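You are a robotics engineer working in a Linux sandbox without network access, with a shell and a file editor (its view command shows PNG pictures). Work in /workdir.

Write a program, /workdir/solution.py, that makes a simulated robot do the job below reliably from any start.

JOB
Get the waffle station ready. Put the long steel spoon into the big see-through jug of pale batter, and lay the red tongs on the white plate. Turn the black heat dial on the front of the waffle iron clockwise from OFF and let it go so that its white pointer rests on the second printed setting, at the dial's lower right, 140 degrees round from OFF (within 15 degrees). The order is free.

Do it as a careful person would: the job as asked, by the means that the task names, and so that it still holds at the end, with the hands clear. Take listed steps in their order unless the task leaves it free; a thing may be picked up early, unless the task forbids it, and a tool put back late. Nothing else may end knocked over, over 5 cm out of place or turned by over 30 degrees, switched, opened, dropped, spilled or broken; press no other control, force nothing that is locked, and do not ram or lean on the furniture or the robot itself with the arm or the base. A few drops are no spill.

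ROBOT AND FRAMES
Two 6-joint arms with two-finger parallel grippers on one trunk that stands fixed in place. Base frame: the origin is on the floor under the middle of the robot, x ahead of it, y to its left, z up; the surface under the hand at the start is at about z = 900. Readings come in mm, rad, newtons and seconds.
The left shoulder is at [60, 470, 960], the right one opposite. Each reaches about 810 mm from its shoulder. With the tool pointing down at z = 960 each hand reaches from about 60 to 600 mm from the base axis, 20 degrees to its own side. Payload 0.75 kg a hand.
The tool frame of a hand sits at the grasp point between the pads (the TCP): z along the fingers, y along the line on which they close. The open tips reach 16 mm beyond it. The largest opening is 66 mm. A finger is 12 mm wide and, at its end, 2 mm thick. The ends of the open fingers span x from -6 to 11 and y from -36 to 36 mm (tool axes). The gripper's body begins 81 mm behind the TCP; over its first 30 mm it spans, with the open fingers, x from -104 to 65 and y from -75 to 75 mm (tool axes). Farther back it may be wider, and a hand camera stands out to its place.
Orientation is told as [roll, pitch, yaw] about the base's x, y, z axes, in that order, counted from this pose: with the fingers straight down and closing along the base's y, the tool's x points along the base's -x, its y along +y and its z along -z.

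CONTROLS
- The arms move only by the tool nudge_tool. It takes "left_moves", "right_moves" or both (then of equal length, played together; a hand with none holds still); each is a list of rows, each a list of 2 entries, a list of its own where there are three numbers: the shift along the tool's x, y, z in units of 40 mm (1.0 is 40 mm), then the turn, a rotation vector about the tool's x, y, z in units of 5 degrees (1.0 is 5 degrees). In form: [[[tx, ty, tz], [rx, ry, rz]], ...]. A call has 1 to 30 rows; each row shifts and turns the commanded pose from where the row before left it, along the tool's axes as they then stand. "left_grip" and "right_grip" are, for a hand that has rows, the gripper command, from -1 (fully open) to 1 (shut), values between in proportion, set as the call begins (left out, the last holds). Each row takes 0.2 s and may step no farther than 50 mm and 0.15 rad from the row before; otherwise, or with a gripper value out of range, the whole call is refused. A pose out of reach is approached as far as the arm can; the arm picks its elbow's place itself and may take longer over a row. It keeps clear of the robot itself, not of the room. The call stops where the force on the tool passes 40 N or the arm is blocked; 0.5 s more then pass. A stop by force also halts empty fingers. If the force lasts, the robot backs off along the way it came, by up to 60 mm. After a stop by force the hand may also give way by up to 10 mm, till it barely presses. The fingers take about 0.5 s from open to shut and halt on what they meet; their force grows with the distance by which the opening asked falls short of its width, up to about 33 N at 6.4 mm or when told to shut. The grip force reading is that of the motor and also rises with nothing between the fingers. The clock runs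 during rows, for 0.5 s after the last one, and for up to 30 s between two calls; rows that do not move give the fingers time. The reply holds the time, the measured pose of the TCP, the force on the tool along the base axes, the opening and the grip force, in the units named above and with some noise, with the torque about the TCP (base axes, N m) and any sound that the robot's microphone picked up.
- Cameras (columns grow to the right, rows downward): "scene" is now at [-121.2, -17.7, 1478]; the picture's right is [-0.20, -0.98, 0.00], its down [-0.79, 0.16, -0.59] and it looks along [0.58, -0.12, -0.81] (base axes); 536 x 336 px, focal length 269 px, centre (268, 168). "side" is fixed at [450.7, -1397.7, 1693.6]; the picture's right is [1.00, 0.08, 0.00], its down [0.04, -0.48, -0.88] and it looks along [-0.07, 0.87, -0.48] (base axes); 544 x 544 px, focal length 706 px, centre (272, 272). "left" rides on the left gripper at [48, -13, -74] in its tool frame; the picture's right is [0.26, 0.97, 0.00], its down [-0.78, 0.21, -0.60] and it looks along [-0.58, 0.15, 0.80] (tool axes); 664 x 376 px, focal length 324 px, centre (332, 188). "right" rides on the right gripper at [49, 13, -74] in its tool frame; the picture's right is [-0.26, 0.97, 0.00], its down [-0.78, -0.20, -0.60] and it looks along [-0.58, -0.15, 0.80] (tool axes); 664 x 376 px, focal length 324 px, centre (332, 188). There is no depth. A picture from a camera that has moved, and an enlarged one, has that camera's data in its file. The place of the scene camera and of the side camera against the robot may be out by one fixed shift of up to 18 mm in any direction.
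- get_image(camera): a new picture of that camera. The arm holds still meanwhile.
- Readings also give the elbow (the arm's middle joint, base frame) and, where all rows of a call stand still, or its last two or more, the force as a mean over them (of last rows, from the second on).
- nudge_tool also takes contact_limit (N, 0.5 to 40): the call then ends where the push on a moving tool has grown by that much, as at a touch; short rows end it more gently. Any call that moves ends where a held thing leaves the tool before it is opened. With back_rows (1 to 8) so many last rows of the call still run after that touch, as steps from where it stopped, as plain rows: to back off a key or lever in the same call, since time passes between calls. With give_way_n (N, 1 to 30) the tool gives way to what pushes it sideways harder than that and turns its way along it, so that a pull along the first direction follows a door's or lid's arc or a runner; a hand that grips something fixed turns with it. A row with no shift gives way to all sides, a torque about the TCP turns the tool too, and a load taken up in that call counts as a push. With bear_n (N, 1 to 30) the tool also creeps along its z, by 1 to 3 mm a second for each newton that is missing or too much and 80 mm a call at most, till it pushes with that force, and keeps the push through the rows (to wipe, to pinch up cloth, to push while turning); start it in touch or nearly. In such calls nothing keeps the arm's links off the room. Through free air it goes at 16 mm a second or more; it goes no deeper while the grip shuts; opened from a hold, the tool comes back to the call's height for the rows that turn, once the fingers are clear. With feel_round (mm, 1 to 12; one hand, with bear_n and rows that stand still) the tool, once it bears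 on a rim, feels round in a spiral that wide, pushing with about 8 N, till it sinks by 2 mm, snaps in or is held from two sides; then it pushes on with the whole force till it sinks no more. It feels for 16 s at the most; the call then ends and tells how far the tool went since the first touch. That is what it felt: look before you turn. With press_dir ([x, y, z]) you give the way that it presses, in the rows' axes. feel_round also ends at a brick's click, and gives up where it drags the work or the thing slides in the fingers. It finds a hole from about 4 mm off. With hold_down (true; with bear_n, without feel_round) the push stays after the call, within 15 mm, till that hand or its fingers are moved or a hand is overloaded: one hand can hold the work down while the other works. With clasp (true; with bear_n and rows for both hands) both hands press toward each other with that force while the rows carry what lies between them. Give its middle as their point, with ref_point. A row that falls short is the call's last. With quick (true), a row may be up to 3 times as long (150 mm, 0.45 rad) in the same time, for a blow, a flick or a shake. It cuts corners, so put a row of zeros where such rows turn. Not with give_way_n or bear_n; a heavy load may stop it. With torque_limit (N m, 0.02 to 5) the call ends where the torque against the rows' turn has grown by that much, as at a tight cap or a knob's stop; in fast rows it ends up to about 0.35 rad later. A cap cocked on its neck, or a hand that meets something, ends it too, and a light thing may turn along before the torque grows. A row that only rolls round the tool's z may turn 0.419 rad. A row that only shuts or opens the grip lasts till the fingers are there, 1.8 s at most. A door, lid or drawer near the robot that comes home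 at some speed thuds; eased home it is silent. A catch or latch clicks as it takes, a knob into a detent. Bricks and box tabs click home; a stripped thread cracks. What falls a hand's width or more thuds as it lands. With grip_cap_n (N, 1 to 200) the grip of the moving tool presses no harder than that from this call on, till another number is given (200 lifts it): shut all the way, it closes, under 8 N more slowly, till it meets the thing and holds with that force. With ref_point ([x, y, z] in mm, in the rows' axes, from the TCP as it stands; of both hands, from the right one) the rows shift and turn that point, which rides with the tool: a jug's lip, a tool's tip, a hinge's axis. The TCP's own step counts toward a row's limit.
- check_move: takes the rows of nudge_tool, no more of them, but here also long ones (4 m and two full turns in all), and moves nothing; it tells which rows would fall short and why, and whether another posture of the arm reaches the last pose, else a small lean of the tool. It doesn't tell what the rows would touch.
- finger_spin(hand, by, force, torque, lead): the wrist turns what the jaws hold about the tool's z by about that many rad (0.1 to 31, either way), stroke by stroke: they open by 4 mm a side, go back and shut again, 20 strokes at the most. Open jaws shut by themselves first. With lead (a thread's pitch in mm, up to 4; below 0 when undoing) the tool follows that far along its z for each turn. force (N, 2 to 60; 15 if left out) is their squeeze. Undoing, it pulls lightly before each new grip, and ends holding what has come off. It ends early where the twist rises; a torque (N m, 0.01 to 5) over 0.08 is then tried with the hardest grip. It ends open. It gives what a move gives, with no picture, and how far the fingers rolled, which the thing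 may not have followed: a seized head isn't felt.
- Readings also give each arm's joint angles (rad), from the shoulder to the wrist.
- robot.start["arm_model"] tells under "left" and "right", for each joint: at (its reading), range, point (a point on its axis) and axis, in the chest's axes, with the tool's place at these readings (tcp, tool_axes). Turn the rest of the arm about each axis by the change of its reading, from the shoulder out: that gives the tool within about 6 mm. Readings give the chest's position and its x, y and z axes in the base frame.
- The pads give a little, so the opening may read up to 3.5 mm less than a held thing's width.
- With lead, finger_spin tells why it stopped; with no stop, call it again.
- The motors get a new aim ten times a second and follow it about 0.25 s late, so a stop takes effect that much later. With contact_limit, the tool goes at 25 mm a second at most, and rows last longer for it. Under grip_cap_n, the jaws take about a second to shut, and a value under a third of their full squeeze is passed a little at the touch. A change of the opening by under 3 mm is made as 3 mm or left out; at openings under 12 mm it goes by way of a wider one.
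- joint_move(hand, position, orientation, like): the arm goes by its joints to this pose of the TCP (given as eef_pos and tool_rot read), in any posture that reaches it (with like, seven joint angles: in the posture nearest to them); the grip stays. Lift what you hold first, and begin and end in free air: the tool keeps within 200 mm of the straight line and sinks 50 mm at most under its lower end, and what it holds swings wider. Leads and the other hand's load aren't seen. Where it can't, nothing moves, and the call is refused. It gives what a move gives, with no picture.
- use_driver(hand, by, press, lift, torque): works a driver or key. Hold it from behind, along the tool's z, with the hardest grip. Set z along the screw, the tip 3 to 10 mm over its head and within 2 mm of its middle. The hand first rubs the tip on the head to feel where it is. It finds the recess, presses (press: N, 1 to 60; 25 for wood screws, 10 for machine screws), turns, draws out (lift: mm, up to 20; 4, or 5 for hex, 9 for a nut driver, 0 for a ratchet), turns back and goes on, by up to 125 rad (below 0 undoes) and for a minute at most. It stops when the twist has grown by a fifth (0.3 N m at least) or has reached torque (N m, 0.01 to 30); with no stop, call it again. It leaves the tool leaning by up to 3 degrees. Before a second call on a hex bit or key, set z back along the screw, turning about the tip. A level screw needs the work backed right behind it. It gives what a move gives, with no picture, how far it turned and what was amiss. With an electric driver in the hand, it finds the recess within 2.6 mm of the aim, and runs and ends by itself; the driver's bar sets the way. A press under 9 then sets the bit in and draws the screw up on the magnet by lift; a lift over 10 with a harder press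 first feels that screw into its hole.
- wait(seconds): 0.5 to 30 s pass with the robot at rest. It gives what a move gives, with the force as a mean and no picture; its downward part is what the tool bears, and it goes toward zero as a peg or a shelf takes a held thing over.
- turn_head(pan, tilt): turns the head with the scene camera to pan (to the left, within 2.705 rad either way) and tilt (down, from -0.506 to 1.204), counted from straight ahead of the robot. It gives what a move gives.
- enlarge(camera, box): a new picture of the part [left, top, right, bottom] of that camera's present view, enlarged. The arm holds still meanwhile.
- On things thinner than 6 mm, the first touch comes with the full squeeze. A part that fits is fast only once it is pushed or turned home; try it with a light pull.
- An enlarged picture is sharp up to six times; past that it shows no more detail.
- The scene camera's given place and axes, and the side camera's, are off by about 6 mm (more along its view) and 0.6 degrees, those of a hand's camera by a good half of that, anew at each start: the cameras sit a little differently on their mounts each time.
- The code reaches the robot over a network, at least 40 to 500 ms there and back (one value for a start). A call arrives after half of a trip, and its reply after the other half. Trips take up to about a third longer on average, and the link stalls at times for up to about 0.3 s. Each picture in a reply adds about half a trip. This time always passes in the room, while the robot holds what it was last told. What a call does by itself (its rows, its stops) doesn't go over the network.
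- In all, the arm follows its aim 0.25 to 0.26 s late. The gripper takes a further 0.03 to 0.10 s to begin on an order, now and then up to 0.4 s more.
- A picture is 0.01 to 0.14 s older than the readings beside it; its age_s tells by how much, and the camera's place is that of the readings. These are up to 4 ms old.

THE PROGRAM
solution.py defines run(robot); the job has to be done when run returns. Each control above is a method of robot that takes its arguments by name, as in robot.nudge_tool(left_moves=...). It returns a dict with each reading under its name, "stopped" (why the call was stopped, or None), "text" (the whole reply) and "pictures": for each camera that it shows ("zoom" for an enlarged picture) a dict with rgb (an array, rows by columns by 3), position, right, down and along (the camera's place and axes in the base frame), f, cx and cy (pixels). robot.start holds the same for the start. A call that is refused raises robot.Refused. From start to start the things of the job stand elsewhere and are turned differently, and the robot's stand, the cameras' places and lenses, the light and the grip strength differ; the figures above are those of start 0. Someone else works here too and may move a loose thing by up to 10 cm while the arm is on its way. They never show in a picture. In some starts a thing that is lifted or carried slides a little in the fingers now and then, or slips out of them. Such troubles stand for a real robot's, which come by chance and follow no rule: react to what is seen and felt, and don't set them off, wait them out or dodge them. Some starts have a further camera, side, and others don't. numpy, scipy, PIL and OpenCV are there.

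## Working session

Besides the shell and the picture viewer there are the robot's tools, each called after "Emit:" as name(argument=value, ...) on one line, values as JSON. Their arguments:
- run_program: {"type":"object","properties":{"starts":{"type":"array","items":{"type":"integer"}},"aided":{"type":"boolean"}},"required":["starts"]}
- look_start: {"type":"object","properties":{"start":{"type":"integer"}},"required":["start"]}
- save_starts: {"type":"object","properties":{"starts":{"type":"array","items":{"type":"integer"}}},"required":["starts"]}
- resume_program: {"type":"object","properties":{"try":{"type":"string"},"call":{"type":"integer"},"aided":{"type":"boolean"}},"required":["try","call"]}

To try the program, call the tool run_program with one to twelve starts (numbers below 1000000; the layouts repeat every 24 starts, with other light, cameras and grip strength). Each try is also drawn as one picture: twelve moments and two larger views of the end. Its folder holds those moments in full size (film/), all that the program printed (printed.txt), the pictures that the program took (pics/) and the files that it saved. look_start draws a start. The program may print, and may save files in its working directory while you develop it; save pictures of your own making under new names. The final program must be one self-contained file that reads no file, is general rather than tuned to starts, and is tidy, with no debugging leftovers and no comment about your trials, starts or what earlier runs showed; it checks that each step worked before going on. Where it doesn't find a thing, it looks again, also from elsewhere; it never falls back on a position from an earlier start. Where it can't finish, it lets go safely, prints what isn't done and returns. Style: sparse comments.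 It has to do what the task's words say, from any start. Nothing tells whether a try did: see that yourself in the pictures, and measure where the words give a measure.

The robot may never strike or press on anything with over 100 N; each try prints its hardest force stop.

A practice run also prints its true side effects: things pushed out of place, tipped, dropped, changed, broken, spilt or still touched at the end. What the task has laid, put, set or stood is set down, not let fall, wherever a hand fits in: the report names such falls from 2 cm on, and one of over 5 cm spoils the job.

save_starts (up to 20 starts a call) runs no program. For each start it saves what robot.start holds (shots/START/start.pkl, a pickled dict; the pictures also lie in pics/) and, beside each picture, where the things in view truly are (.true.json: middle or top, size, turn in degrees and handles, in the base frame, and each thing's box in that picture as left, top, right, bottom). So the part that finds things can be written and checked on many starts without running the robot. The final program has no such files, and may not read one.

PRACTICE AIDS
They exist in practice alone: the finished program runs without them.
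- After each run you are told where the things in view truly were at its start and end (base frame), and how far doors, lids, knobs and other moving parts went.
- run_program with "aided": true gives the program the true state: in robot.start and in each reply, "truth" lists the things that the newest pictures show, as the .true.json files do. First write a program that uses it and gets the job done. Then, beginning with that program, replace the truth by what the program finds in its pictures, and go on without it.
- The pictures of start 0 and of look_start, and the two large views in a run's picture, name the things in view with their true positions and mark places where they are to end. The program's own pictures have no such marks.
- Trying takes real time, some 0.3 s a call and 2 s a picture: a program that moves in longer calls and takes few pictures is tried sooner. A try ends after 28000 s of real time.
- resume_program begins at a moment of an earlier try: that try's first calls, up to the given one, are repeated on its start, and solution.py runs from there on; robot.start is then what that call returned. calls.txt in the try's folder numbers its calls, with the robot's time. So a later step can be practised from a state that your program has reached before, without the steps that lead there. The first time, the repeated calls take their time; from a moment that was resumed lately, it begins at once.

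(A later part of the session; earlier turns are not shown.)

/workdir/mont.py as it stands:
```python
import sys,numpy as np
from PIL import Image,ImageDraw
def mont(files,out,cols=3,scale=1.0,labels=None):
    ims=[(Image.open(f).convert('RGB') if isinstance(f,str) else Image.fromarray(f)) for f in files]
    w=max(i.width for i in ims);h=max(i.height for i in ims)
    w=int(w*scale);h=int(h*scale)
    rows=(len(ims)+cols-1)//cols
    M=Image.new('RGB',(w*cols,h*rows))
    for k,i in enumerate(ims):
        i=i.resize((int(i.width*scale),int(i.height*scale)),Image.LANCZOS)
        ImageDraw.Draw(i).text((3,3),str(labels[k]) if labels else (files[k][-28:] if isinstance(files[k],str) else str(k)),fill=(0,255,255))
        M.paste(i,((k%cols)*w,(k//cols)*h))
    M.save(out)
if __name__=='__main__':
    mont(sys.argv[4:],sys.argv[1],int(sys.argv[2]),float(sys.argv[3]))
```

Emit:
run_program(starts=[4800,4801,4802,4803,4804,4805,4806,4807,4808,4809,4810,4811])

```text
start 4800: the program ran to its end; ended at 204 s after 107 calls; force stops 0; side effects: none; picture: runs/039_start4800/film.png
truly, at the start (base frame, mm): spoon middle [264.0, 119.0, 909.0], turned -73.0 degrees; batter jug middle [548.0, 168.0, 973.0], turned -60.0 degrees; tongs middle [415.0, -139.0, 915.0], turned -65.0 degrees; side plate middle [435.0, -506.0, 910.0], turned -44.0 degrees; waffle heat dial middle [532.0, -19.0, 964.0], turned to 0.0 degrees (shut 0.0, open 210.0); blender speed dial middle [650.0, 671.0, 1066.0], turned to 0.0 degrees (shut 0.0, open 120.0)
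truly, at the end (base frame, mm): spoon middle [562.0, 168.0, 992.0], turned 151.0 degrees; batter jug middle [551.0, 167.0, 973.0], turned -60.0 degrees; tongs middle [439.0, -519.0, 932.0], turned -132.0 degrees; side plate middle [435.0, -506.0, 910.0], turned -45.0 degrees; waffle heat dial middle [532.0, -19.0, 964.0], turned to 140.2 degrees (shut 0.0, open 210.0); blender speed dial middle [650.0, 671.0, 1066.0], turned to 0.0 degrees (shut 0.0, open 120.0)
truly, parts that move: waffle heat dial turns from 0 (shut) to 210 (open) degrees: 0 at the start, 0 to 140.2 on the way, 140.2 at the end; blender speed dial turns from 0 (shut) to 120 (open) degrees: 0 at the start, 0 to 0 on the way, 0 at the end; top counter unit drawer slides from 0 (shut) to 475 (open) mm: 0 at the start, 0 to 0 on the way, 0 at the end; waffle iron lid turns from 0 (shut) to 86 (open) degrees: -0 at the start, -0 to -0 on the way, -0 at the end; second counter unit drawer slides from 0 (shut) to 475 (open) mm: 0 at the start, 0 to 0 on the way, 0 at the end

start 4801: the program ran to its end; ended at 260 s after 132 calls; force stops 0; side effects: none; picture: runs/039_start4801/film.png
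truly, at the start (base frame, mm): spoon middle [390.0, 195.0, 909.0], turned 66.0 degrees; batter jug middle [592.0, 273.0, 973.0], turned 17.0 degrees; tongs middle [300.0, -151.0, 915.0], turned -123.0 degrees; side plate middle [361.0, -463.0, 910.0], turned -11.0 degrees; waffle heat dial middle [532.0, 31.0, 964.0], turned to 0.0 degrees (shut 0.0, open 210.0); blender speed dial middle [650.0, 721.0, 1066.0], turned to 0.0 degrees (shut 0.0, open 120.0)
truly, at the end (base frame, mm): spoon middle [595.0, 252.0, 992.0], turned 150.0 degrees; batter jug middle [591.0, 272.0, 973.0], turned 16.0 degrees; tongs middle [380.0, -483.0, 932.0], turned -134.0 degrees; side plate middle [361.0, -463.0, 910.0], turned -11.0 degrees; waffle heat dial middle [532.0, 31.0, 964.0], turned to 139.1 degrees (shut 0.0, open 210.0)
truly, parts that move: waffle heat dial turns from 0 (shut) to 210 (open) degrees: 0 at the start, 0 to 140.2 on the way, 139.1 at the end; blender speed dial turns from 0 (shut) to 120 (open) degrees: 0 at the start, 0 to 0 on the way, 0 at the end; top counter unit drawer slides from 0 (shut) to 475 (open) mm: 0 at the start, 0 to 0 on the way, 0 at the end; second counter unit drawer slides from 0 (shut) to 475 (open) mm: 0 at the start, 0 to 0 on the way, 0 at the end; waffle iron lid turns from 0 (shut) to 86 (open) degrees: -0 at the start, -0 to -0 on the way, -0 at the end
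Trouble: the spoon slipped out of the fingers

start 4802: the program ran to its end; ended at 217 s after 116 calls; force stops 0; side effects: none; picture: runs/039_start4802/film.png
truly, at the start (base frame, mm): spoon middle [500.0, 376.0, 909.0], turned 83.0 degrees; batter jug middle [630.0, 392.0, 973.0], turned -162.0 degrees; tongs middle [457.0, 38.0, 915.0], turned -69.0 degrees; side plate middle [369.0, -269.0, 910.0], turned 57.0 degrees; waffle heat dial middle [582.0, 81.0, 964.0], turned to 0.0 degrees (shut 0.0, open 210.0)
truly, at the end (base frame, mm): spoon middle [667.0, 394.0, 992.0], turned 164.0 degrees; batter jug middle [630.0, 392.0, 973.0], turned -161.0 degrees; tongs middle [371.0, -290.0, 933.0], turned -120.0 degrees; side plate middle [369.0, -269.0, 910.0], turned 57.0 degrees; waffle heat dial middle [582.0, 81.0, 964.0], turned to 138.4 degrees (shut 0.0, open 210.0)
truly, parts that move: waffle heat dial turns from 0 (shut) to 210 (open) degrees: 0 at the start, 0 to 139.6 on the way, 138.4 at the end; top counter unit drawer slides from 0 (shut) to 475 (open) mm: 0 at the start, 0 to 0 on the way, 0 at the end; waffle iron lid turns from 0 (shut) to 86 (open) degrees: -0 at the start, -0 to -0 on the way, -0 at the end; second counter unit drawer slides from 0 (shut) to 475 (open) mm: 0 at the start, 0 to 0 on the way, 0 at the end; third counter unit drawer slides from 0 (shut) to 475 (open) mm: 0 at the start, 0 to 0 on the way, 0 at the end; blender speed dial turns from 0 (shut) to 120 (open) degrees: 0 at the start, 0 to 0 on the way, 0 at the end; blender hood turns from 0 (shut) to 98 (open) degrees: -0 at the start, -0 to -0 on the way, -0 at the end; frothing disc turns from 0 (shut) to 360 (open) degrees: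 0 at the start, 0 to 0 on the way, 0 at the end
Trouble: the tongs cannot be seen under the hand

start 4803: the program ran to its end; ended at 235 s after 134 calls; force stops 0; side effects: none; picture: runs/039_start4803/film.png
truly, at the start (base frame, mm): spoon middle [346.0, 366.0, 909.0], turned 101.0 degrees; batter jug middle [550.0, 303.0, 973.0], turned 93.0 degrees; tongs middle [380.0, -11.0, 915.0], turned -63.0 degrees; side plate middle [337.0, -298.0, 910.0], turned 87.0 degrees; waffle heat dial middle [532.0, 31.0, 964.0], turned to 0.0 degrees (shut 0.0, open 210.0)
truly, at the end (base frame, mm): spoon middle [573.0, 279.0, 992.0], turned 158.0 degrees; batter jug middle [551.0, 303.0, 973.0], turned 93.0 degrees; tongs middle [350.0, -308.0, 932.0], turned -141.0 degrees; side plate middle [337.0, -298.0, 910.0], turned 87.0 degrees; waffle heat dial middle [532.0, 31.0, 964.0], turned to 139.8 degrees (shut 0.0, open 210.0)
truly, parts that move: waffle heat dial turns from 0 (shut) to 210 (open) degrees: 0 at the start, 0 to 139.8 on the way, 139.8 at the end; top counter unit drawer slides from 0 (shut) to 475 (open) mm: 0 at the start, 0 to 0 on the way, 0 at the end; waffle iron lid turns from 0 (shut) to 86 (open) degrees: -0 at the start, -0 to -0 on the way, -0 at the end; second counter unit drawer slides from 0 (shut) to 475 (open) mm: 0 at the start, 0 to 0 on the way, 0 at the end; blender speed dial turns from 0 (shut) to 120 (open) degrees: 0 at the start, 0 to 0 on the way, 0 at the end; right counter cupboard door turns from 0 (shut) to 108 (open) degrees: 0 at the start, 0 to 0 on the way, 0 at the end

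start 4804: the program ran to its end; ended at 175 s after 111 calls; force stops 0; side effects: none; picture: runs/039_start4804/film.png
truly, at the start (base frame, mm): spoon middle [292.0, 230.0, 909.0], turned -26.0 degrees; batter jug middle [533.0, 183.0, 973.0], turned 178.0 degrees; tongs middle [355.0, -84.0, 915.0], turned -43.0 degrees; side plate middle [385.0, -463.0, 910.0], turned 122.0 degrees; waffle heat dial middle [532.0, -19.0, 964.0], turned to 0.0 degrees (shut 0.0, open 210.0); blender speed dial middle [650.0, 671.0, 1066.0], turned to 0.0 degrees (shut 0.0, open 120.0)
truly, at the end (base frame, mm): spoon middle [547.0, 156.0, 990.0], turned 58.0 degrees; batter jug middle [539.0, 180.0, 973.0], turned -180.0 degrees; tongs middle [387.0, -475.0, 932.0], turned -134.0 degrees; side plate middle [385.0, -463.0, 910.0], turned 122.0 degrees; waffle heat dial middle [532.0, -19.0, 964.0], turned to 137.2 degrees (shut 0.0, open 210.0); blender speed dial middle [650.0, 671.0, 1066.0], turned to 0.0 degrees (shut 0.0, open 120.0)
truly, parts that move: waffle heat dial turns from 0 (shut) to 210 (open) degrees: 0 at the start, 0 to 139.2 on the way, 137.2 at the end; blender speed dial turns from 0 (shut) to 120 (open) degrees: 0 at the start, 0 to 0 on the way, 0 at the end; top counter unit drawer slides from 0 (shut) to 475 (open) mm: 0 at the start, 0 to 0 on the way, 0 at the end; waffle iron lid turns from 0 (shut) to 86 (open) degrees: -0 at the start, -0 to -0 on the way, -0 at the end; second counter unit drawer slides from 0 (shut) to 475 (open) mm: 0 at the start, 0 to 0 on the way, 0 at the end; pulse key slides from 0 (shut) to 2 (open) mm: -0 at the start, -0 to -0 on the way, -0 at the end; right counter cupboard door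 turns from 0 (shut) to 108 (open) degrees: 0 at the start, 0 to 0 on the way, 0 at the end

start 4805: the program ran to its end; ended at 188 s after 106 calls; force stops 0; side effects: none; picture: runs/039_start4805/film.png
truly, at the start (base frame, mm): spoon middle [333.0, 164.0, 909.0], turned -179.0 degrees; batter jug middle [517.0, 303.0, 973.0], turned -163.0 degrees; tongs middle [339.0, -90.0, 915.0], turned -61.0 degrees; side plate middle [445.0, -447.0, 910.0], turned -4.0 degrees; waffle heat dial middle [532.0, 31.0, 964.0], turned to 0.0 degrees (shut 0.0, open 210.0)
truly, at the end (base frame, mm): spoon middle [554.0, 299.0, 992.0], turned 157.0 degrees; batter jug middle [518.0, 303.0, 973.0], turned -163.0 degrees; tongs middle [453.0, -456.0, 932.0], turned -129.0 degrees; side plate middle [445.0, -447.0, 910.0], turned -4.0 degrees; waffle heat dial middle [532.0, 31.0, 964.0], turned to 139.5 degrees (shut 0.0, open 210.0)
truly, parts that move: waffle heat dial turns from 0 (shut) to 210 (open) degrees: 0 at the start, 0 to 139.5 on the way, 139.5 at the end; top counter unit drawer slides from 0 (shut) to 475 (open) mm: 0 at the start, 0 to 0 on the way, 0 at the end; waffle iron lid turns from 0 (shut) to 86 (open) degrees: -0 at the start, -0 to -0 on the way, -0 at the end; second counter unit drawer slides from 0 (shut) to 475 (open) mm: 0 at the start, 0 to 0 on the way, 0 at the end; blender speed dial turns from 0 (shut) to 120 (open) degrees: 0 at the start, 0 to 0 on the way, 0 at the end

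start 4806: the program ran to its end; ended at 259 s after 155 calls; force stops 0; side effects: none; picture: runs/039_start4806/film.png
truly, at the start (base frame, mm): spoon middle [353.0, 300.0, 909.0], turned 173.0 degrees; batter jug middle [581.0, 199.0, 973.0], turned -157.0 degrees; tongs middle [318.0, -43.0, 912.0], turned -21.0 degrees; side plate middle [363.0, -298.0, 910.0], turned -24.0 degrees; waffle heat dial middle [532.0, -19.0, 964.0], turned to 0.0 degrees (shut 0.0, open 210.0); blender speed dial middle [650.0, 671.0, 1066.0], turned to 0.0 degrees (shut 0.0, open 120.0)
truly, at the end (base frame, mm): spoon middle [623.0, 180.0, 997.0], turned -176.0 degrees; batter jug middle [583.0, 197.0, 973.0], turned -160.0 degrees; tongs middle [359.0, -278.0, 932.0], turned 30.0 degrees; side plate middle [363.0, -298.0, 910.0], turned -24.0 degrees; waffle heat dial middle [532.0, -19.0, 964.0], turned to 140.7 degrees (shut 0.0, open 210.0); blender speed dial middle [650.0, 671.0, 1066.0], turned to 0.0 degrees (shut 0.0, open 120.0)
truly, parts that move: waffle heat dial turns from 0 (shut) to 210 (open) degrees: 0 at the start, 0 to 140.7 on the way, 140.7 at the end; blender speed dial turns from 0 (shut) to 120 (open) degrees: 0 at the start, 0 to 0 on the way, 0 at the end; top counter unit drawer slides from 0 (shut) to 475 (open) mm: 0 at the start, 0 to 0 on the way, 0 at the end; second counter unit drawer slides from 0 (shut) to 475 (open) mm: 0 at the start, 0 to 0 on the way, 0 at the end; waffle iron lid turns from 0 (shut) to 86 (open) degrees: -0 at the start, -0 to -0 on the way, -0 at the end; right counter cupboard door turns from 0 (shut) to 108 (open) degrees: 0 at the start, 0 to 0 on the way, 0 at the end
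Trouble: the spoon cannot be seen under the hand

start 4807: the program ran to its end; ended at 182 s after 103 calls; force stops 0; side effects: none; picture: runs/039_start4807/film.png
truly, at the start (base frame, mm): spoon middle [305.0, 378.0, 909.0], turned 71.0 degrees; batter jug middle [583.0, 437.0, 973.0], turned -43.0 degrees; tongs middle [386.0, 177.0, 915.0], turned -12.0 degrees; side plate middle [384.0, -67.0, 910.0], turned -157.0 degrees; waffle heat dial middle [532.0, 31.0, 964.0], turned to 0.0 degrees (shut 0.0, open 210.0); blender speed dial middle [650.0, 721.0, 1066.0], turned to 0.0 degrees (shut 0.0, open 120.0)
truly, at the end (base frame, mm): spoon middle [591.0, 437.0, 991.0], turned 173.0 degrees; batter jug middle [584.0, 436.0, 973.0], turned -43.0 degrees; tongs middle [391.0, -61.0, 932.0], turned -66.0 degrees; side plate middle [384.0, -67.0, 910.0], turned -157.0 degrees; waffle heat dial middle [532.0, 31.0, 964.0], turned to 142.2 degrees (shut 0.0, open 210.0)
truly, parts that move: waffle heat dial turns from 0 (shut) to 210 (open) degrees: 0 at the start, 0 to 142.2 on the way, 142.2 at the end; blender speed dial turns from 0 (shut) to 120 (open) degrees: 0 at the start, 0 to 0 on the way, 0 at the end; top counter unit drawer slides from 0 (shut) to 475 (open) mm: 0 at the start, 0 to 0 on the way, 0 at the end; waffle iron lid turns from 0 (shut) to 86 (open) degrees: -0 at the start, -0 to -0 on the way, -0 at the end; second counter unit drawer slides from 0 (shut) to 475 (open) mm: 0 at the start, 0 to 0 on the way, 0 at the end; frothing disc turns from 0 (shut) to 360 (open) degrees: 0 at the start, 0 to 0 on the way, 0 at the end; blender hood turns from 0 (shut) to 98 (open) degrees: -0 at the start,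 -0 to -0 on the way, -0 at the end; right counter cupboard door turns from 0 (shut) to 108 (open) degrees: 0 at the start, 0 to 0 on the way, 0 at the end

start 4808: the program ran to its end; ended at 288 s after 146 calls; force stops 0; side effects: none; picture: runs/039_start4808/film.png
truly, at the start (base frame, mm): spoon middle [326.0, 217.0, 909.0], turned 89.0 degrees; batter jug middle [593.0, 244.0, 973.0], turned -175.0 degrees; tongs middle [363.0, -196.0, 915.0], turned -124.0 degrees; side plate middle [362.0, -484.0, 910.0], turned -22.0 degrees; waffle heat dial middle [582.0, -19.0, 964.0], turned to 0.0 degrees (shut 0.0, open 210.0)
truly, at the end (base frame, mm): spoon middle [628.0, 233.0, 992.0], turned 161.0 degrees; batter jug middle [593.0, 244.0, 973.0], turned -175.0 degrees; tongs middle [386.0, -501.0, 933.0], turned -104.0 degrees; side plate middle [362.0, -484.0, 910.0], turned -22.0 degrees; waffle heat dial middle [582.0, -19.0, 964.0], turned to 138.5 degrees (shut 0.0, open 210.0)
truly, parts that move: waffle heat dial turns from 0 (shut) to 210 (open) degrees: 0 at the start, 0 to 138.6 on the way, 138.5 at the end; top counter unit drawer slides from 0 (shut) to 475 (open) mm: 0 at the start, 0 to 0 on the way, 0 at the end; second counter unit drawer slides from 0 (shut) to 475 (open) mm: 0 at the start, 0 to 0 on the way, 0 at the end; waffle iron lid turns from 0 (shut) to 86 (open) degrees: -0 at the start, -0 to -0 on the way, -0 at the end; blender speed dial turns from 0 (shut) to 120 (open) degrees: 0 at the start, 0 to 0 on the way, 0 at the end
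Trouble: the right arm was stopped: stopped in row 4 (right hand): the held thing left the tool; the commanded pose is now the measured one
Trouble: the spoon cannot be seen under the hand

start 4809: the program ran to its end; ended at 226 s after 134 calls; force stops 0; side effects: none; picture: runs/039_start4809/film.png
truly, at the start (base frame, mm): spoon middle [296.0, 382.0, 909.0], turned 71.0 degrees; batter jug middle [526.0, 519.0, 973.0], turned 95.0 degrees; tongs middle [362.0, 78.0, 915.0], turned 114.0 degrees; side plate middle [326.0, -302.0, 910.0], turned 61.0 degrees; waffle heat dial middle [532.0, 81.0, 964.0], turned to 0.0 degrees (shut 0.0, open 210.0)
truly, at the end (base frame, mm): spoon middle [543.0, 497.0, 989.0], turned -172.0 degrees; batter jug middle [527.0, 519.0, 973.0], turned 95.0 degrees; tongs middle [307.0, -292.0, 932.0], turned 60.0 degrees; side plate middle [326.0, -302.0, 910.0], turned 61.0 degrees; waffle heat dial middle [532.0, 81.0, 964.0], turned to 138.9 degrees (shut 0.0, open 210.0)
truly, parts that move: waffle heat dial turns from 0 (shut) to 210 (open) degrees: 0 at the start, 0 to 141.6 on the way, 138.9 at the end; top counter unit drawer slides from 0 (shut) to 475 (open) mm: 0 at the start, 0 to 0 on the way, 0 at the end; waffle iron lid turns from 0 (shut) to 86 (open) degrees: -0 at the start, -0 to -0 on the way, -0 at the end; second counter unit drawer slides from 0 (shut) to 475 (open) mm: 0 at the start, 0 to 0 on the way, 0 at the end; blender speed dial turns from 0 (shut) to 120 (open) degrees: 0 at the start, 0 to 0 on the way, 0 at the end; frothing disc turns from 0 (shut) to 360 (open) degrees: 0 at the start, 0 to 0 on the way, 0 at the end; blender hood turns from 0 (shut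) to 98 (open) degrees: -0 at the start, -0 to -0 on the way, -0 at the end; right counter cupboard door turns from 0 (shut) to 108 (open) degrees: 0 at the start, 0 to 0 on the way, 0 at the end

start 4810: the program ran to its end; ended at 193 s after 115 calls; force stops 0; side effects: none; picture: runs/039_start4810/film.png
truly, at the start (base frame, mm): spoon middle [288.0, 410.0, 909.0], turned -167.0 degrees; batter jug middle [578.0, 279.0, 973.0], turned 162.0 degrees; tongs middle [335.0, -34.0, 915.0], turned 172.0 degrees; side plate middle [333.0, -311.0, 910.0], turned -179.0 degrees; waffle heat dial middle [532.0, 31.0, 964.0], turned to 0.0 degrees (shut 0.0, open 210.0); blender speed dial middle [650.0, 721.0, 1066.0], turned to 0.0 degrees (shut 0.0, open 120.0)
truly, at the end (base frame, mm): spoon middle [608.0, 259.0, 990.0], turned 139.0 degrees; batter jug middle [578.0, 277.0, 973.0], turned 163.0 degrees; tongs middle [316.0, -299.0, 932.0], turned 60.0 degrees; side plate middle [333.0, -311.0, 910.0], turned -179.0 degrees; waffle heat dial middle [532.0, 31.0, 964.0], turned to 139.2 degrees (shut 0.0, open 210.0)
truly, parts that move: waffle heat dial turns from 0 (shut) to 210 (open) degrees: 0 at the start, 0 to 139.2 on the way, 139.2 at the end; blender speed dial turns from 0 (shut) to 120 (open) degrees: 0 at the start, 0 to 0 on the way, 0 at the end; top counter unit drawer slides from 0 (shut) to 475 (open) mm: 0 at the start, 0 to 0 on the way, 0 at the end; second counter unit drawer slides from 0 (shut) to 475 (open) mm: 0 at the start, 0 to 0 on the way, 0 at the end; waffle iron lid turns from 0 (shut) to 86 (open) degrees: -0 at the start, -0 to -0 on the way, -0 at the end; right counter cupboard door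 turns from 0 (shut) to 108 (open) degrees: 0 at the start, 0 to 0 on the way, 0 at the end
Trouble: the tongs cannot be seen under the hand

start 4811: the program ran to its end; ended at 311 s after 167 calls; force stops 1, the hardest at 40 N; side effects: none; picture: runs/039_start4811/film.png
truly, at the start (base frame, mm): spoon middle [309.0, 410.0, 909.0], turned -44.0 degrees; batter jug middle [495.0, 332.0, 973.0], turned 162.0 degrees; tongs middle [317.0, 155.0, 915.0], turned 76.0 degrees; side plate middle [386.0, -200.0, 910.0], turned 30.0 degrees; waffle heat dial middle [532.0, 81.0, 964.0], turned to 0.0 degrees (shut 0.0, open 210.0)
truly, at the end (base frame, mm): spoon middle [530.0, 317.0, 991.0], turned 166.0 degrees; batter jug middle [495.0, 332.0, 973.0], turned 162.0 degrees; tongs middle [377.0, -208.0, 932.0], turned 146.0 degrees; side plate middle [386.0, -200.0, 910.0], turned 30.0 degrees; waffle heat dial middle [532.0, 81.0, 964.0], turned to 137.4 degrees (shut 0.0, open 210.0)
truly, parts that move: waffle heat dial turns from 0 (shut) to 210 (open) degrees: 0 at the start, 0 to 140 on the way, 137.4 at the end; top counter unit drawer slides from 0 (shut) to 475 (open) mm: 0 at the start, 0 to 0 on the way, 0 at the end; waffle iron lid turns from 0 (shut) to 86 (open) degrees: -0 at the start, -0 to -0 on the way, -0 at the end; second counter unit drawer slides from 0 (shut) to 475 (open) mm: 0 at the start, 0 to 0 on the way, 0 at the end; right counter cupboard door turns from 0 (shut) to 108 (open) degrees: 0 at the start, 0 to 0 on the way, 0 at the end
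```

Emit:
run_program(starts=[4812,4813,4814,4815,4816,4817,4818,4819,4820,4821,4822,4823])

```text
start 4812: the program ran to its end; ended at 241 s after 136 calls; force stops 0; side effects: none; picture: runs/040_start4812/film.png
truly, at the start (base frame, mm): spoon middle [313.0, 218.0, 909.0], turned -168.0 degrees; batter jug middle [575.0, 326.0, 973.0], turned 65.0 degrees; tongs middle [324.0, -4.0, 915.0], turned 42.0 degrees; side plate middle [352.0, -381.0, 910.0], turned 130.0 degrees; waffle heat dial middle [532.0, -19.0, 964.0], turned to 0.0 degrees (shut 0.0, open 210.0); blender speed dial middle [650.0, 671.0, 1066.0], turned to 0.0 degrees (shut 0.0, open 120.0)
truly, at the end (base frame, mm): spoon middle [591.0, 302.0, 992.0], turned 162.0 degrees; batter jug middle [575.0, 326.0, 973.0], turned 65.0 degrees; tongs middle [344.0, -383.0, 932.0], turned 43.0 degrees; side plate middle [352.0, -381.0, 910.0], turned 130.0 degrees; waffle heat dial middle [532.0, -19.0, 964.0], turned to 140.7 degrees (shut 0.0, open 210.0); blender speed dial middle [650.0, 671.0, 1066.0], turned to 0.0 degrees (shut 0.0, open 120.0)
truly, parts that move: waffle heat dial turns from 0 (shut) to 210 (open) degrees: 0 at the start, 0 to 140.7 on the way, 140.7 at the end; blender speed dial turns from 0 (shut) to 120 (open) degrees: 0 at the start, 0 to 0 on the way, 0 at the end; top counter unit drawer slides from 0 (shut) to 475 (open) mm: 0 at the start, 0 to 0 on the way, 0 at the end; waffle iron lid turns from 0 (shut) to 86 (open) degrees: -0 at the start, -0 to -0 on the way, -0 at the end; second counter unit drawer slides from 0 (shut) to 475 (open) mm: 0 at the start, 0 to 0 on the way, 0 at the end; right counter cupboard door turns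 from 0 (shut) to 108 (open) degrees: 0 at the start, 0 to 0 on the way, 0 at the end; frothing disc turns from 0 (shut) to 360 (open) degrees: 0 at the start, 0 to 0 on the way, 0 at the end; blender hood turns from 0 (shut) to 98 (open) degrees: -0 at the start, -0 to -0 on the way, -0 at the end

start 4813: the program ran to its end; ended at 190 s after 106 calls; force stops 0; side effects: none; picture: runs/040_start4813/film.png
truly, at the start (base frame, mm): spoon middle [326.0, 206.0, 909.0], turned 46.0 degrees; batter jug middle [554.0, 292.0, 973.0], turned -28.0 degrees; tongs middle [335.0, -37.0, 915.0], turned 25.0 degrees; side plate middle [341.0, -320.0, 910.0], turned -67.0 degrees; waffle heat dial middle [532.0, 31.0, 964.0], turned to 0.0 degrees (shut 0.0, open 210.0); blender speed dial middle [650.0, 721.0, 1066.0], turned to 0.0 degrees (shut 0.0, open 120.0)
truly, at the end (base frame, mm): spoon middle [559.0, 298.0, 990.0], turned 170.0 degrees; batter jug middle [554.0, 293.0, 973.0], turned -29.0 degrees; tongs middle [325.0, -303.0, 932.0], turned 55.0 degrees; side plate middle [341.0, -320.0, 910.0], turned -67.0 degrees; waffle heat dial middle [532.0, 31.0, 964.0], turned to 137.9 degrees (shut 0.0, open 210.0)
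truly, parts that move: waffle heat dial turns from 0 (shut) to 210 (open) degrees: 0 at the start, 0 to 139.9 on the way, 137.9 at the end; blender speed dial turns from 0 (shut) to 120 (open) degrees: 0 at the start, 0 to 0 on the way, 0 at the end; top counter unit drawer slides from 0 (shut) to 475 (open) mm: 0 at the start, 0 to 0 on the way, 0 at the end; second counter unit drawer slides from 0 (shut) to 475 (open) mm: 0 at the start, 0 to 0 on the way, 0 at the end; waffle iron lid turns from 0 (shut) to 86 (open) degrees: -0 at the start, -0 to -0 on the way, -0 at the end

start 4814: the program ran to its end; ended at 439 s after 255 calls; force stops 0; side effects: none; picture: runs/040_start4814/film.png
truly, at the start (base frame, mm): spoon middle [347.0, 174.0, 909.0], turned 160.0 degrees; batter jug middle [537.0, 153.0, 973.0], turned -79.0 degrees; tongs middle [367.0, -154.0, 915.0], turned 141.0 degrees; side plate middle [360.0, -507.0, 910.0], turned -151.0 degrees; waffle heat dial middle [532.0, -19.0, 964.0], turned to 0.0 degrees (shut 0.0, open 210.0); blender speed dial middle [650.0, 671.0, 1066.0], turned to 0.0 degrees (shut 0.0, open 120.0)
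truly, at the end (base frame, mm): spoon middle [557.0, 152.0, 993.0], turned 152.0 degrees; batter jug middle [539.0, 153.0, 973.0], turned -80.0 degrees; tongs middle [345.0, -493.0, 932.0], turned 46.0 degrees; side plate middle [360.0, -507.0, 910.0], turned -151.0 degrees; waffle heat dial middle [532.0, -19.0, 964.0], turned to 138.4 degrees (shut 0.0, open 210.0); blender speed dial middle [650.0, 671.0, 1066.0], turned to 0.0 degrees (shut 0.0, open 120.0)
truly, parts that move: waffle heat dial turns from 0 (shut) to 210 (open) degrees: 0 at the start, 0 to 138.4 on the way, 138.4 at the end; blender speed dial turns from 0 (shut) to 120 (open) degrees: 0 at the start, 0 to 0 on the way, 0 at the end; top counter unit drawer slides from 0 (shut) to 475 (open) mm: 0 at the start, 0 to 0 on the way, 0 at the end; waffle iron lid turns from 0 (shut) to 86 (open) degrees: -0 at the start, -0 to -0 on the way, -0 at the end; second counter unit drawer slides from 0 (shut) to 475 (open) mm: 0 at the start, 0 to 0 on the way, 0 at the end; pulse key slides from 0 (shut) to 2 (open) mm: -0 at the start, -0 to -0 on the way, -0 at the end
Trouble: the left arm was stopped: stopped in row 3 (left hand): the held thing left the tool; the commanded pose is now the measured one
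Trouble: the spoon cannot be seen under the hand
Trouble: the spoon slipped out of the fingers
Trouble: the spoon slipped out of the fingers

start 4815: the program ran to its end; ended at 314 s after 161 calls; force stops 0; side effects: none; picture: runs/040_start4815/film.png
truly, at the start (base frame, mm): spoon middle [398.0, 242.0, 909.0], turned 167.0 degrees; batter jug middle [501.0, 421.0, 973.0], turned 101.0 degrees; tongs middle [368.0, 35.0, 915.0], turned 38.0 degrees; side plate middle [338.0, -261.0, 910.0], turned -1.0 degrees; waffle heat dial middle [532.0, 31.0, 964.0], turned to 0.0 degrees (shut 0.0, open 210.0)
truly, at the end (base frame, mm): spoon middle [524.0, 402.0, 991.0], turned 158.0 degrees; batter jug middle [501.0, 421.0, 973.0], turned 101.0 degrees; tongs middle [354.0, -262.0, 932.0], turned -46.0 degrees; side plate middle [338.0, -261.0, 910.0], turned -1.0 degrees; waffle heat dial middle [532.0, 31.0, 964.0], turned to 135.2 degrees (shut 0.0, open 210.0)
truly, parts that move: waffle heat dial turns from 0 (shut) to 210 (open) degrees: 0 at the start, 0 to 139 on the way, 135.2 at the end; top counter unit drawer slides from 0 (shut) to 475 (open) mm: 0 at the start, 0 to 0 on the way, 0 at the end; second counter unit drawer slides from 0 (shut) to 475 (open) mm: 0 at the start, 0 to 0 on the way, 0 at the end; waffle iron lid turns from 0 (shut) to 86 (open) degrees: -0 at the start, -0 to -0 on the way, -0 at the end; blender speed dial turns from 0 (shut) to 120 (open) degrees: 0 at the start, 0 to 0 on the way, 0 at the end; pulse key slides from 0 (shut) to 2 (open) mm: -0 at the start, -0 to -0 on the way, -0 at the end; blender hood turns from 0 (shut) to 98 (open) degrees: -0 at the start, -0 to -0 on the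 way, -0 at the end; frothing disc turns from 0 (shut) to 360 (open) degrees: 0 at the start, 0 to 0 on the way, 0 at the end

start 4816: the program ran to its end; ended at 204 s after 122 calls; force stops 0; side effects: none; picture: runs/040_start4816/film.png
truly, at the start (base frame, mm): spoon middle [312.0, 287.0, 909.0], turned 141.0 degrees; batter jug middle [590.0, 151.0, 973.0], turned -179.0 degrees; tongs middle [373.0, -85.0, 915.0], turned -179.0 degrees; side plate middle [345.0, -408.0, 910.0], turned -148.0 degrees; waffle heat dial middle [532.0, -19.0, 964.0], turned to 0.0 degrees (shut 0.0, open 210.0); blender speed dial middle [650.0, 671.0, 1066.0], turned to 0.0 degrees (shut 0.0, open 120.0)
truly, at the end (base frame, mm): spoon middle [635.0, 143.0, 995.0], turned 164.0 degrees; batter jug middle [590.0, 154.0, 973.0], turned -178.0 degrees; tongs middle [342.0, -396.0, 932.0], turned 57.0 degrees; side plate middle [345.0, -408.0, 910.0], turned -148.0 degrees; waffle heat dial middle [532.0, -19.0, 964.0], turned to 135.0 degrees (shut 0.0, open 210.0); blender speed dial middle [650.0, 671.0, 1066.0], turned to 0.0 degrees (shut 0.0, open 120.0)
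truly, parts that move: waffle heat dial turns from 0 (shut) to 210 (open) degrees: 0 at the start, 0 to 139 on the way, 135 at the end; blender speed dial turns from 0 (shut) to 120 (open) degrees: 0 at the start, 0 to 0 on the way, 0 at the end; top counter unit drawer slides from 0 (shut) to 475 (open) mm: 0 at the start, 0 to 0 on the way, 0 at the end; waffle iron lid turns from 0 (shut) to 86 (open) degrees: -0 at the start, -0 to -0 on the way, -0 at the end; second counter unit drawer slides from 0 (shut) to 475 (open) mm: 0 at the start, 0 to 0 on the way, 0 at the end; right counter cupboard door turns from 0 (shut) to 108 (open) degrees: 0 at the start, 0 to 0 on the way, 0 at the end
Trouble: the tongs cannot be seen under the hand

start 4817: the program ran to its end; ended at 256 s after 132 calls; force stops 0; side effects: none; picture: runs/040_start4817/film.png
truly, at the start (base frame, mm): spoon middle [339.0, 196.0, 909.0], turned -4.0 degrees; batter jug middle [570.0, 252.0, 973.0], turned -129.0 degrees; tongs middle [342.0, 2.0, 915.0], turned -172.0 degrees; side plate middle [348.0, -241.0, 910.0], turned 11.0 degrees; waffle heat dial middle [532.0, -69.0, 964.0], turned to 0.0 degrees (shut 0.0, open 210.0); blender speed dial middle [650.0, 621.0, 1066.0], turned to 0.0 degrees (shut 0.0, open 120.0); pulse key middle [655.0, 691.0, 1059.0], slid to -0.0 (shut 0.0, open 2.0)
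truly, at the end (base frame, mm): spoon middle [589.0, 249.0, 991.0], turned 172.0 degrees; batter jug middle [568.0, 251.0, 973.0], turned -130.0 degrees; tongs middle [341.0, -254.0, 932.0], turned 137.0 degrees; side plate middle [348.0, -241.0, 910.0], turned 11.0 degrees; waffle heat dial middle [532.0, -69.0, 964.0], turned to 138.6 degrees (shut 0.0, open 210.0); blender speed dial middle [650.0, 621.0, 1066.0], turned to 0.0 degrees (shut 0.0, open 120.0)
truly, parts that move: waffle heat dial turns from 0 (shut) to 210 (open) degrees: 0 at the start, 0 to 138.6 on the way, 138.6 at the end; blender speed dial turns from 0 (shut) to 120 (open) degrees: 0 at the start, 0 to 0 on the way, 0 at the end; pulse key slides from 0 (shut) to 2 (open) mm: -0 at the start, -0 to -0 on the way, -0 at the end; top counter unit drawer slides from 0 (shut) to 475 (open) mm: 0 at the start, 0 to 0 on the way, 0 at the end; second counter unit drawer slides from 0 (shut) to 475 (open) mm: 0 at the start, 0 to 0 on the way, 0 at the end; waffle iron lid turns from 0 (shut) to 86 (open) degrees: -0 at the start, -0 to -0 on the way, -0 at the end; frothing disc turns from 0 (shut) to 360 (open) degrees: 0 at the start, 0 to 0 on the way, 0 at the end; right counter cupboard door turns from 0 (shut) to 108 (open) degrees: 0 at the start, 0 to 0 on the way, 0 at the end

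start 4818: the program ran to its end; ended at 208 s after 108 calls; force stops 0; side effects: none; picture: runs/040_start4818/film.png
truly, at the start (base frame, mm): spoon middle [278.0, 355.0, 909.0], turned 65.0 degrees; batter jug middle [595.0, 214.0, 973.0], turned -62.0 degrees; tongs middle [365.0, -39.0, 915.0], turned -80.0 degrees; side plate middle [388.0, -325.0, 910.0], turned 149.0 degrees; waffle heat dial middle [532.0, 31.0, 964.0], turned to 0.0 degrees (shut 0.0, open 210.0)
truly, at the end (base frame, mm): spoon middle [605.0, 218.0, 991.0], turned 149.0 degrees; batter jug middle [595.0, 213.0, 973.0], turned -62.0 degrees; tongs middle [403.0, -339.0, 932.0], turned -117.0 degrees; side plate middle [388.0, -325.0, 910.0], turned 149.0 degrees; waffle heat dial middle [532.0, 31.0, 964.0], turned to 139.0 degrees (shut 0.0, open 210.0)
truly, parts that move: waffle heat dial turns from 0 (shut) to 210 (open) degrees: 0 at the start, 0 to 139.8 on the way, 139 at the end; top counter unit drawer slides from 0 (shut) to 475 (open) mm: 0 at the start, 0 to 0 on the way, 0 at the end; waffle iron lid turns from 0 (shut) to 86 (open) degrees: -0 at the start, -0 to -0 on the way, -0 at the end; second counter unit drawer slides from 0 (shut) to 475 (open) mm: 0 at the start, 0 to 0 on the way, 0 at the end; blender speed dial turns from 0 (shut) to 120 (open) degrees: 0 at the start, 0 to 0 on the way, 0 at the end; right counter cupboard door turns from 0 (shut) to 108 (open) degrees: 0 at the start, 0 to 0 on the way, 0 at the end

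start 4819: the program ran to its end; ended at 254 s after 136 calls; force stops 0; side effects: none; picture: runs/040_start4819/film.png
truly, at the start (base frame, mm): spoon middle [337.0, 185.0, 909.0], turned 89.0 degrees; batter jug middle [577.0, 313.0, 973.0], turned 50.0 degrees; tongs middle [431.0, -113.0, 915.0], turned -82.0 degrees; side plate middle [313.0, -396.0, 910.0], turned 164.0 degrees; waffle heat dial middle [532.0, -69.0, 964.0], turned to 0.0 degrees (shut 0.0, open 210.0); blender speed dial middle [650.0, 621.0, 1066.0], turned to 0.0 degrees (shut 0.0, open 120.0); pulse key middle [655.0, 691.0, 1059.0], slid to -0.0 (shut 0.0, open 2.0)
truly, at the end (base frame, mm): spoon middle [579.0, 286.0, 991.0], turned 150.0 degrees; batter jug middle [571.0, 312.0, 973.0], turned 54.0 degrees; tongs middle [331.0, -406.0, 932.0], turned -120.0 degrees; side plate middle [313.0, -396.0, 910.0], turned 164.0 degrees; waffle heat dial middle [532.0, -69.0, 964.0], turned to 138.4 degrees (shut 0.0, open 210.0); blender speed dial middle [650.0, 621.0, 1066.0], turned to 0.0 degrees (shut 0.0, open 120.0)
truly, parts that move: waffle heat dial turns from 0 (shut) to 210 (open) degrees: 0 at the start, 0 to 138.4 on the way, 138.4 at the end; blender speed dial turns from 0 (shut) to 120 (open) degrees: 0 at the start, 0 to 0 on the way, 0 at the end; pulse key slides from 0 (shut) to 2 (open) mm: -0 at the start, -0 to -0 on the way, -0 at the end; top counter unit drawer slides from 0 (shut) to 475 (open) mm: 0 at the start, 0 to 0 on the way, 0 at the end; waffle iron lid turns from 0 (shut) to 86 (open) degrees: -0 at the start, -0 to -0 on the way, -0 at the end; second counter unit drawer slides from 0 (shut) to 475 (open) mm: 0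 at the start, 0 to 0 on the way, 0 at the end; third counter unit drawer slides from 0 (shut) to 475 (open) mm: 0 at the start, 0 to 0 on the way, 0 at the end; frothing disc turns from 0 (shut) to 360 (open) degrees: 0 at the start, 0 to 0 on the way, 0 at the end

start 4820: the program ran to its end; ended at 170 s after 106 calls; force stops 0; side effects: none; picture: runs/040_start4820/film.png
truly, at the start (base frame, mm): spoon middle [364.0, 158.0, 909.0], turned 10.0 degrees; batter jug middle [591.0, 248.0, 973.0], turned 3.0 degrees; tongs middle [371.0, -116.0, 915.0], turned 29.0 degrees; side plate middle [327.0, -358.0, 910.0], turned 6.0 degrees; waffle heat dial middle [532.0, 31.0, 964.0], turned to 0.0 degrees (shut 0.0, open 210.0); blender speed dial middle [650.0, 721.0, 1066.0], turned to 0.0 degrees (shut 0.0, open 120.0)
truly, at the end (base frame, mm): spoon middle [593.0, 234.0, 991.0], turned 156.0 degrees; batter jug middle [592.0, 247.0, 973.0], turned 3.0 degrees; tongs middle [342.0, -362.0, 932.0], turned -120.0 degrees; side plate middle [327.0, -358.0, 910.0], turned 6.0 degrees; waffle heat dial middle [532.0, 31.0, 964.0], turned to 139.3 degrees (shut 0.0, open 210.0)
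truly, parts that move: waffle heat dial turns from 0 (shut) to 210 (open) degrees: 0 at the start, 0 to 139.7 on the way, 139.3 at the end; blender speed dial turns from 0 (shut) to 120 (open) degrees: 0 at the start, 0 to 0 on the way, 0 at the end; top counter unit drawer slides from 0 (shut) to 475 (open) mm: 0 at the start, 0 to 0 on the way, 0 at the end; second counter unit drawer slides from 0 (shut) to 475 (open) mm: 0 at the start, 0 to 0 on the way, 0 at the end; waffle iron lid turns from 0 (shut) to 86 (open) degrees: -0 at the start, -0 to -0 on the way, -0 at the end

start 4821: the program ran to its end; ended at 250 s after 141 calls; force stops 0; side effects: none; picture: runs/040_start4821/film.png
truly, at the start (base frame, mm): spoon middle [347.0, 205.0, 909.0], turned 4.0 degrees; batter jug middle [571.0, 325.0, 973.0], turned 6.0 degrees; tongs middle [390.0, -94.0, 915.0], turned 0.0 degrees; side plate middle [409.0, -321.0, 910.0], turned -83.0 degrees; waffle heat dial middle [582.0, -19.0, 964.0], turned to 0.0 degrees (shut 0.0, open 210.0)
truly, at the end (base frame, mm): spoon middle [576.0, 306.0, 992.0], turned 161.0 degrees; batter jug middle [573.0, 320.0, 973.0], turned 4.0 degrees; tongs middle [404.0, -298.0, 933.0], turned 46.0 degrees; side plate middle [409.0, -321.0, 910.0], turned -83.0 degrees; waffle heat dial middle [582.0, -19.0, 964.0], turned to 138.7 degrees (shut 0.0, open 210.0)
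truly, parts that move: waffle heat dial turns from 0 (shut) to 210 (open) degrees: 0 at the start, 0 to 138.7 on the way, 138.7 at the end; top counter unit drawer slides from 0 (shut) to 475 (open) mm: 0 at the start, 0 to 0 on the way, 0 at the end; waffle iron lid turns from 0 (shut) to 86 (open) degrees: -0 at the start, -0 to -0 on the way, -0 at the end; second counter unit drawer slides from 0 (shut) to 475 (open) mm: 0 at the start, 0 to 0 on the way, 0 at the end; third counter unit drawer slides from 0 (shut) to 475 (open) mm: 0 at the start, 0 to 0 on the way, 0 at the end; blender speed dial turns from 0 (shut) to 120 (open) degrees: 0 at the start, 0 to 0 on the way, 0 at the end; frothing disc turns from 0 (shut) to 360 (open) degrees: 0 at the start, 0 to 0 on the way, 0 at the end; blender hood turns from 0 (shut) to 98 (open) degrees: -0 at the start, -0 to -0 on the way, -0 at the end
Trouble: the tongs cannot be seen under the hand

start 4822: the program ran to its end; ended at 188 s after 107 calls; force stops 0; side effects: none; picture: runs/040_start4822/film.png
truly, at the start (base frame, mm): spoon middle [361.0, 380.0, 909.0], turned 5.0 degrees; batter jug middle [576.0, 228.0, 973.0], turned 113.0 degrees; tongs middle [269.0, -66.0, 915.0], turned -90.0 degrees; side plate middle [403.0, -424.0, 910.0], turned -73.0 degrees; waffle heat dial middle [532.0, 31.0, 964.0], turned to 0.0 degrees (shut 0.0, open 210.0); blender speed dial middle [650.0, 721.0, 1066.0], turned to 0.0 degrees (shut 0.0, open 120.0)
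truly, at the end (base frame, mm): spoon middle [604.0, 199.0, 993.0], turned -174.0 degrees; batter jug middle [576.0, 227.0, 973.0], turned 113.0 degrees; tongs middle [404.0, -435.0, 932.0], turned -134.0 degrees; side plate middle [403.0, -424.0, 910.0], turned -73.0 degrees; waffle heat dial middle [532.0, 31.0, 964.0], turned to 138.2 degrees (shut 0.0, open 210.0)
truly, parts that move: waffle heat dial turns from 0 (shut) to 210 (open) degrees: 0 at the start, 0 to 140.4 on the way, 138.2 at the end; blender speed dial turns from 0 (shut) to 120 (open) degrees: 0 at the start, 0 to 0 on the way, 0 at the end; top counter unit drawer slides from 0 (shut) to 475 (open) mm: 0 at the start, 0 to 0 on the way, 0 at the end; second counter unit drawer slides from 0 (shut) to 475 (open) mm: 0 at the start, 0 to 0 on the way, 0 at the end; waffle iron lid turns from 0 (shut) to 86 (open) degrees: -0 at the start, -0 to -0 on the way, -0 at the end; right counter cupboard door turns from 0 (shut) to 108 (open) degrees: 0 at the start, 0 to 0 on the way, 0 at the end

start 4823: the program ran to its end; ended at 178 s after 107 calls; force stops 0; side effects: none; picture: runs/040_start4823/film.png
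truly, at the start (base frame, mm): spoon middle [291.0, 256.0, 909.0], turned -132.0 degrees; batter jug middle [527.0, 473.0, 973.0], turned 28.0 degrees; tongs middle [375.0, 25.0, 915.0], turned -144.0 degrees; side plate middle [358.0, -249.0, 910.0], turned -113.0 degrees; waffle heat dial middle [532.0, -19.0, 964.0], turned to 0.0 degrees (shut 0.0, open 210.0); blender speed dial middle [650.0, 671.0, 1066.0], turned to 0.0 degrees (shut 0.0, open 120.0)
truly, at the end (base frame, mm): spoon middle [530.0, 458.0, 990.0], turned 179.0 degrees; batter jug middle [525.0, 469.0, 973.0], turned 30.0 degrees; tongs middle [347.0, -260.0, 932.0], turned 155.0 degrees; side plate middle [358.0, -249.0, 910.0], turned -113.0 degrees; waffle heat dial middle [532.0, -19.0, 964.0], turned to 137.8 degrees (shut 0.0, open 210.0); blender speed dial middle [650.0, 671.0, 1066.0], turned to 0.0 degrees (shut 0.0, open 120.0)
truly, parts that move: waffle heat dial turns from 0 (shut) to 210 (open) degrees: 0 at the start, 0 to 140.8 on the way, 137.8 at the end; blender speed dial turns from 0 (shut) to 120 (open) degrees: 0 at the start, 0 to 0 on the way, 0 at the end; top counter unit drawer slides from 0 (shut) to 475 (open) mm: 0 at the start, 0 to 0 on the way, 0 at the end; second counter unit drawer slides from 0 (shut) to 475 (open) mm: 0 at the start, 0 to 0 on the way, 0 at the end; waffle iron lid turns from 0 (shut) to 86 (open) degrees: -0 at the start, -0 to -0 on the way, -0 at the end; pulse key slides from 0 (shut) to 2 (open) mm: -0 at the start, -0 to -0 on the way, -0 at the end; frothing disc turns from 0 (shut) to 360 (open) degrees: 0 at the start, 0 to 0 on the way, 0 at the end; blender hood turns from 0 (shut) to 98 (open) degrees: -0 at the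 start, -0 to -0 on the way, -0 at the end
```

View /workdir/runs/040_start4814/film.png

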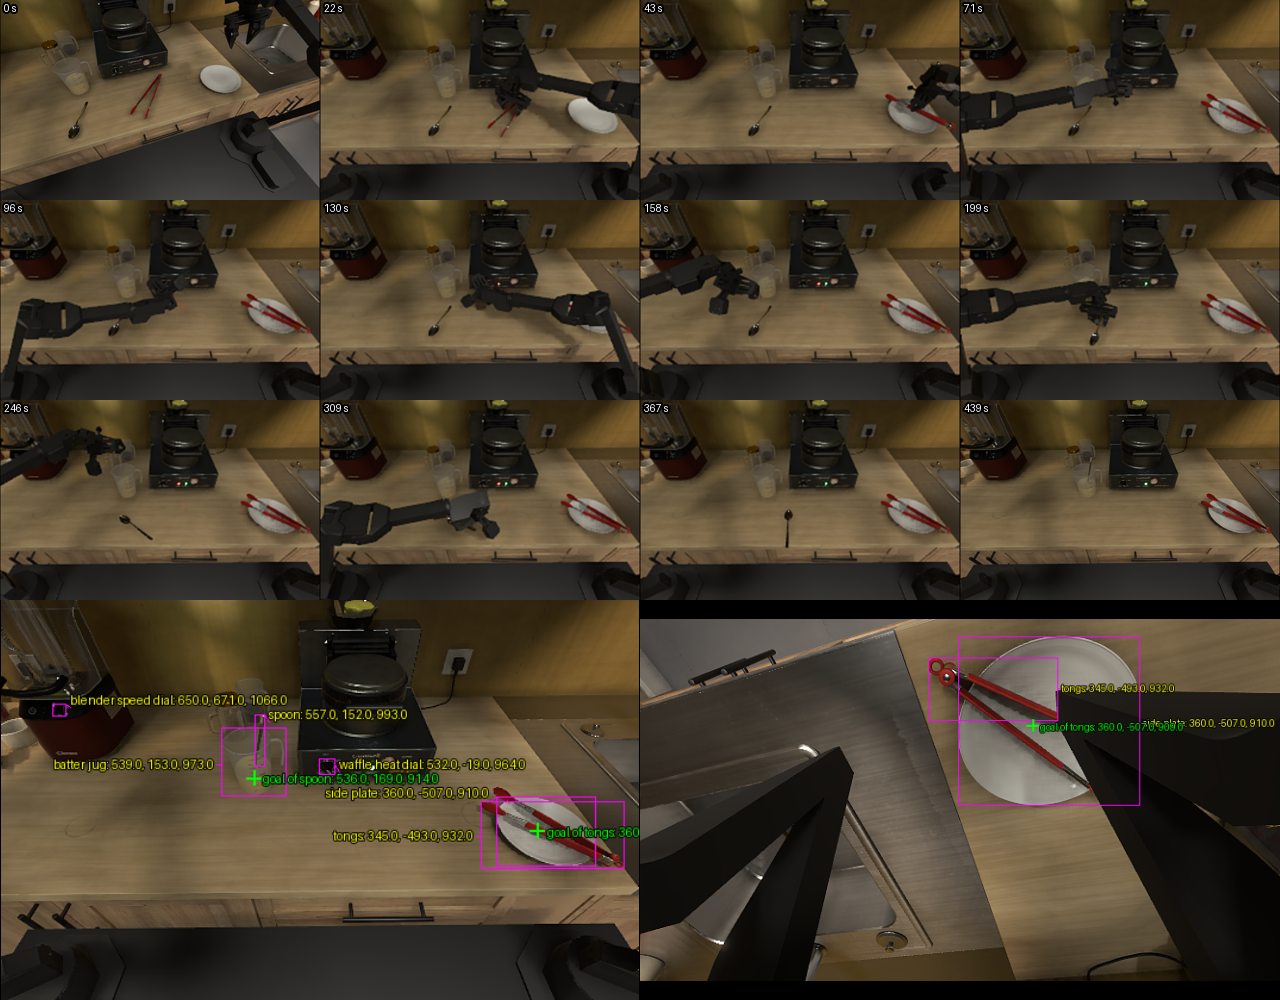

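```bash
cd /workdir && python3 mont.py v/a.png 4 0.5 $(ls runs/040_start4814/pics/* | grep -E "left.png" | tail -n +6); ls runs/040_start4814 runs/040_start4814/film; tail -n +75 runs/040_start4814/calls.txt | sed 's/ s nudge_tool/n/; s/ s enlarge/e/; s/ s get_image/I/' | tr '\n' ';'
```

```text
runs/040_start4814:
calls.txt
film
film.png
pics
printed.txt
solution.py

runs/040_start4814/film:
00_0s.png
01_22s.png
02_43s.png
03_71s.png
04_96s.png
05_130s.png
06_158s.png
07_199s.png
08_246s.png
09_309s.png
10_367s.png
11_439s.png
75 118.2n;76 120.4n;77 120.6I;78 122.0n;79 123.5n;80 123.7I;81 125.1n;82 125.3I;83 126.5n;84 128.0n;85 130.4n;86 133.5n;87 135.5n;88 136.8n;89 139.0n;90 145.4n;91 146.9n;92 147.1e;93 147.5e;94 147.8e;95 148.1e;96 148.8e;97 158.0n;98 159.1n;99 159.2I;100 162.1n;101 162.2I;102 169.2n;103 169.4e;104 169.8e;105 170.1e;106 170.4e;107 171.2e;108 172.0e;109 173.2e;110 174.3e;111 175.5e;112 176.6e;113 177.7e;114 178.9e;115 185.2n;116 185.4I;117 188.5n;118 188.7I;119 191.5n;120 192.5n;121 193.6n;122 195.1n;123 196.6n;124 198.6n;125 200.2n;126 202.2n;127 205.3n;128 209.7n;129 213.0n;130 214.5n;131 216.0n;132 217.4n;133 218.9n;134 221.0n;135 222.4n;136 223.7n;137 226.6n;138 232.7n;139 234.8n;140 234.9e;141 235.4e;142 235.7e;143 236.0e;144 236.8e;145 244.5n;146 245.5n;147 245.7I;148 246.0e;149 251.3n;150 251.5I;151 254.4n;152 254.6I;153 256.0n;154 257.0n;155 258.5n;156 260.0n;157 261.5n;158 263.5n;159 266.6n;160 273.0n;161 275.3n;162 275.5e;163 275.9e;164 276.2e;165 276.5e;166 277.4e;167 285.2n;168 286.3n;169 286.4I;170 286.8e;171 292.3n;172 292.5I;173 295.4n;174 295.6I;175 297.0n;176 298.1n;177 299.5n;178 301.0n;179 302.5n;180 304.0n;181 306.0n;182 309.1n;183 310.3n;184 316.6n;185 318.0n;186 318.2e;187 318.6e;188 318.9e;189 319.2e;190 320.0e;191 327.6n;192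 327.8I;193 330.8n;194 330.9I;195 332.4n;196 333.4n;197 334.9n;198 336.4n;199 337.9n;200 339.9n;201 343.0n;202 345.4n;203 347.9n;204 349.5n;205 351.0n;206 352.5n;207 353.9n;208 356.1n;209 357.8n;210 359.5n;211 362.5n;212 367.2n;213 369.3n;214 369.4e;215 369.9e;216 370.1e;217 370.4e;218 371.3e;219 379.0n;220 380.1n;221 380.2I;222 380.6e;223 384.6n;224 384.8I;225 387.7n;226 387.9I;227 389.3n;228 390.4n;229 391.8n;230 393.3n;231 394.8n;232 396.2n;233 398.5n;234 401.4n;235 408.4n;236 410.4n;237 411.5n;238 411.7e;239 412.2e;240 417.3n;241 418.8n;242 420.2n;243 421.7n;244 423.2n;245 424.6n;246 424.8e;247 426.7n;248 428.4n;249 431.1n;250 435.1n;251 437.2n;252 437.4e;253 437.8e;254 438.0e;255 438.4e;
```

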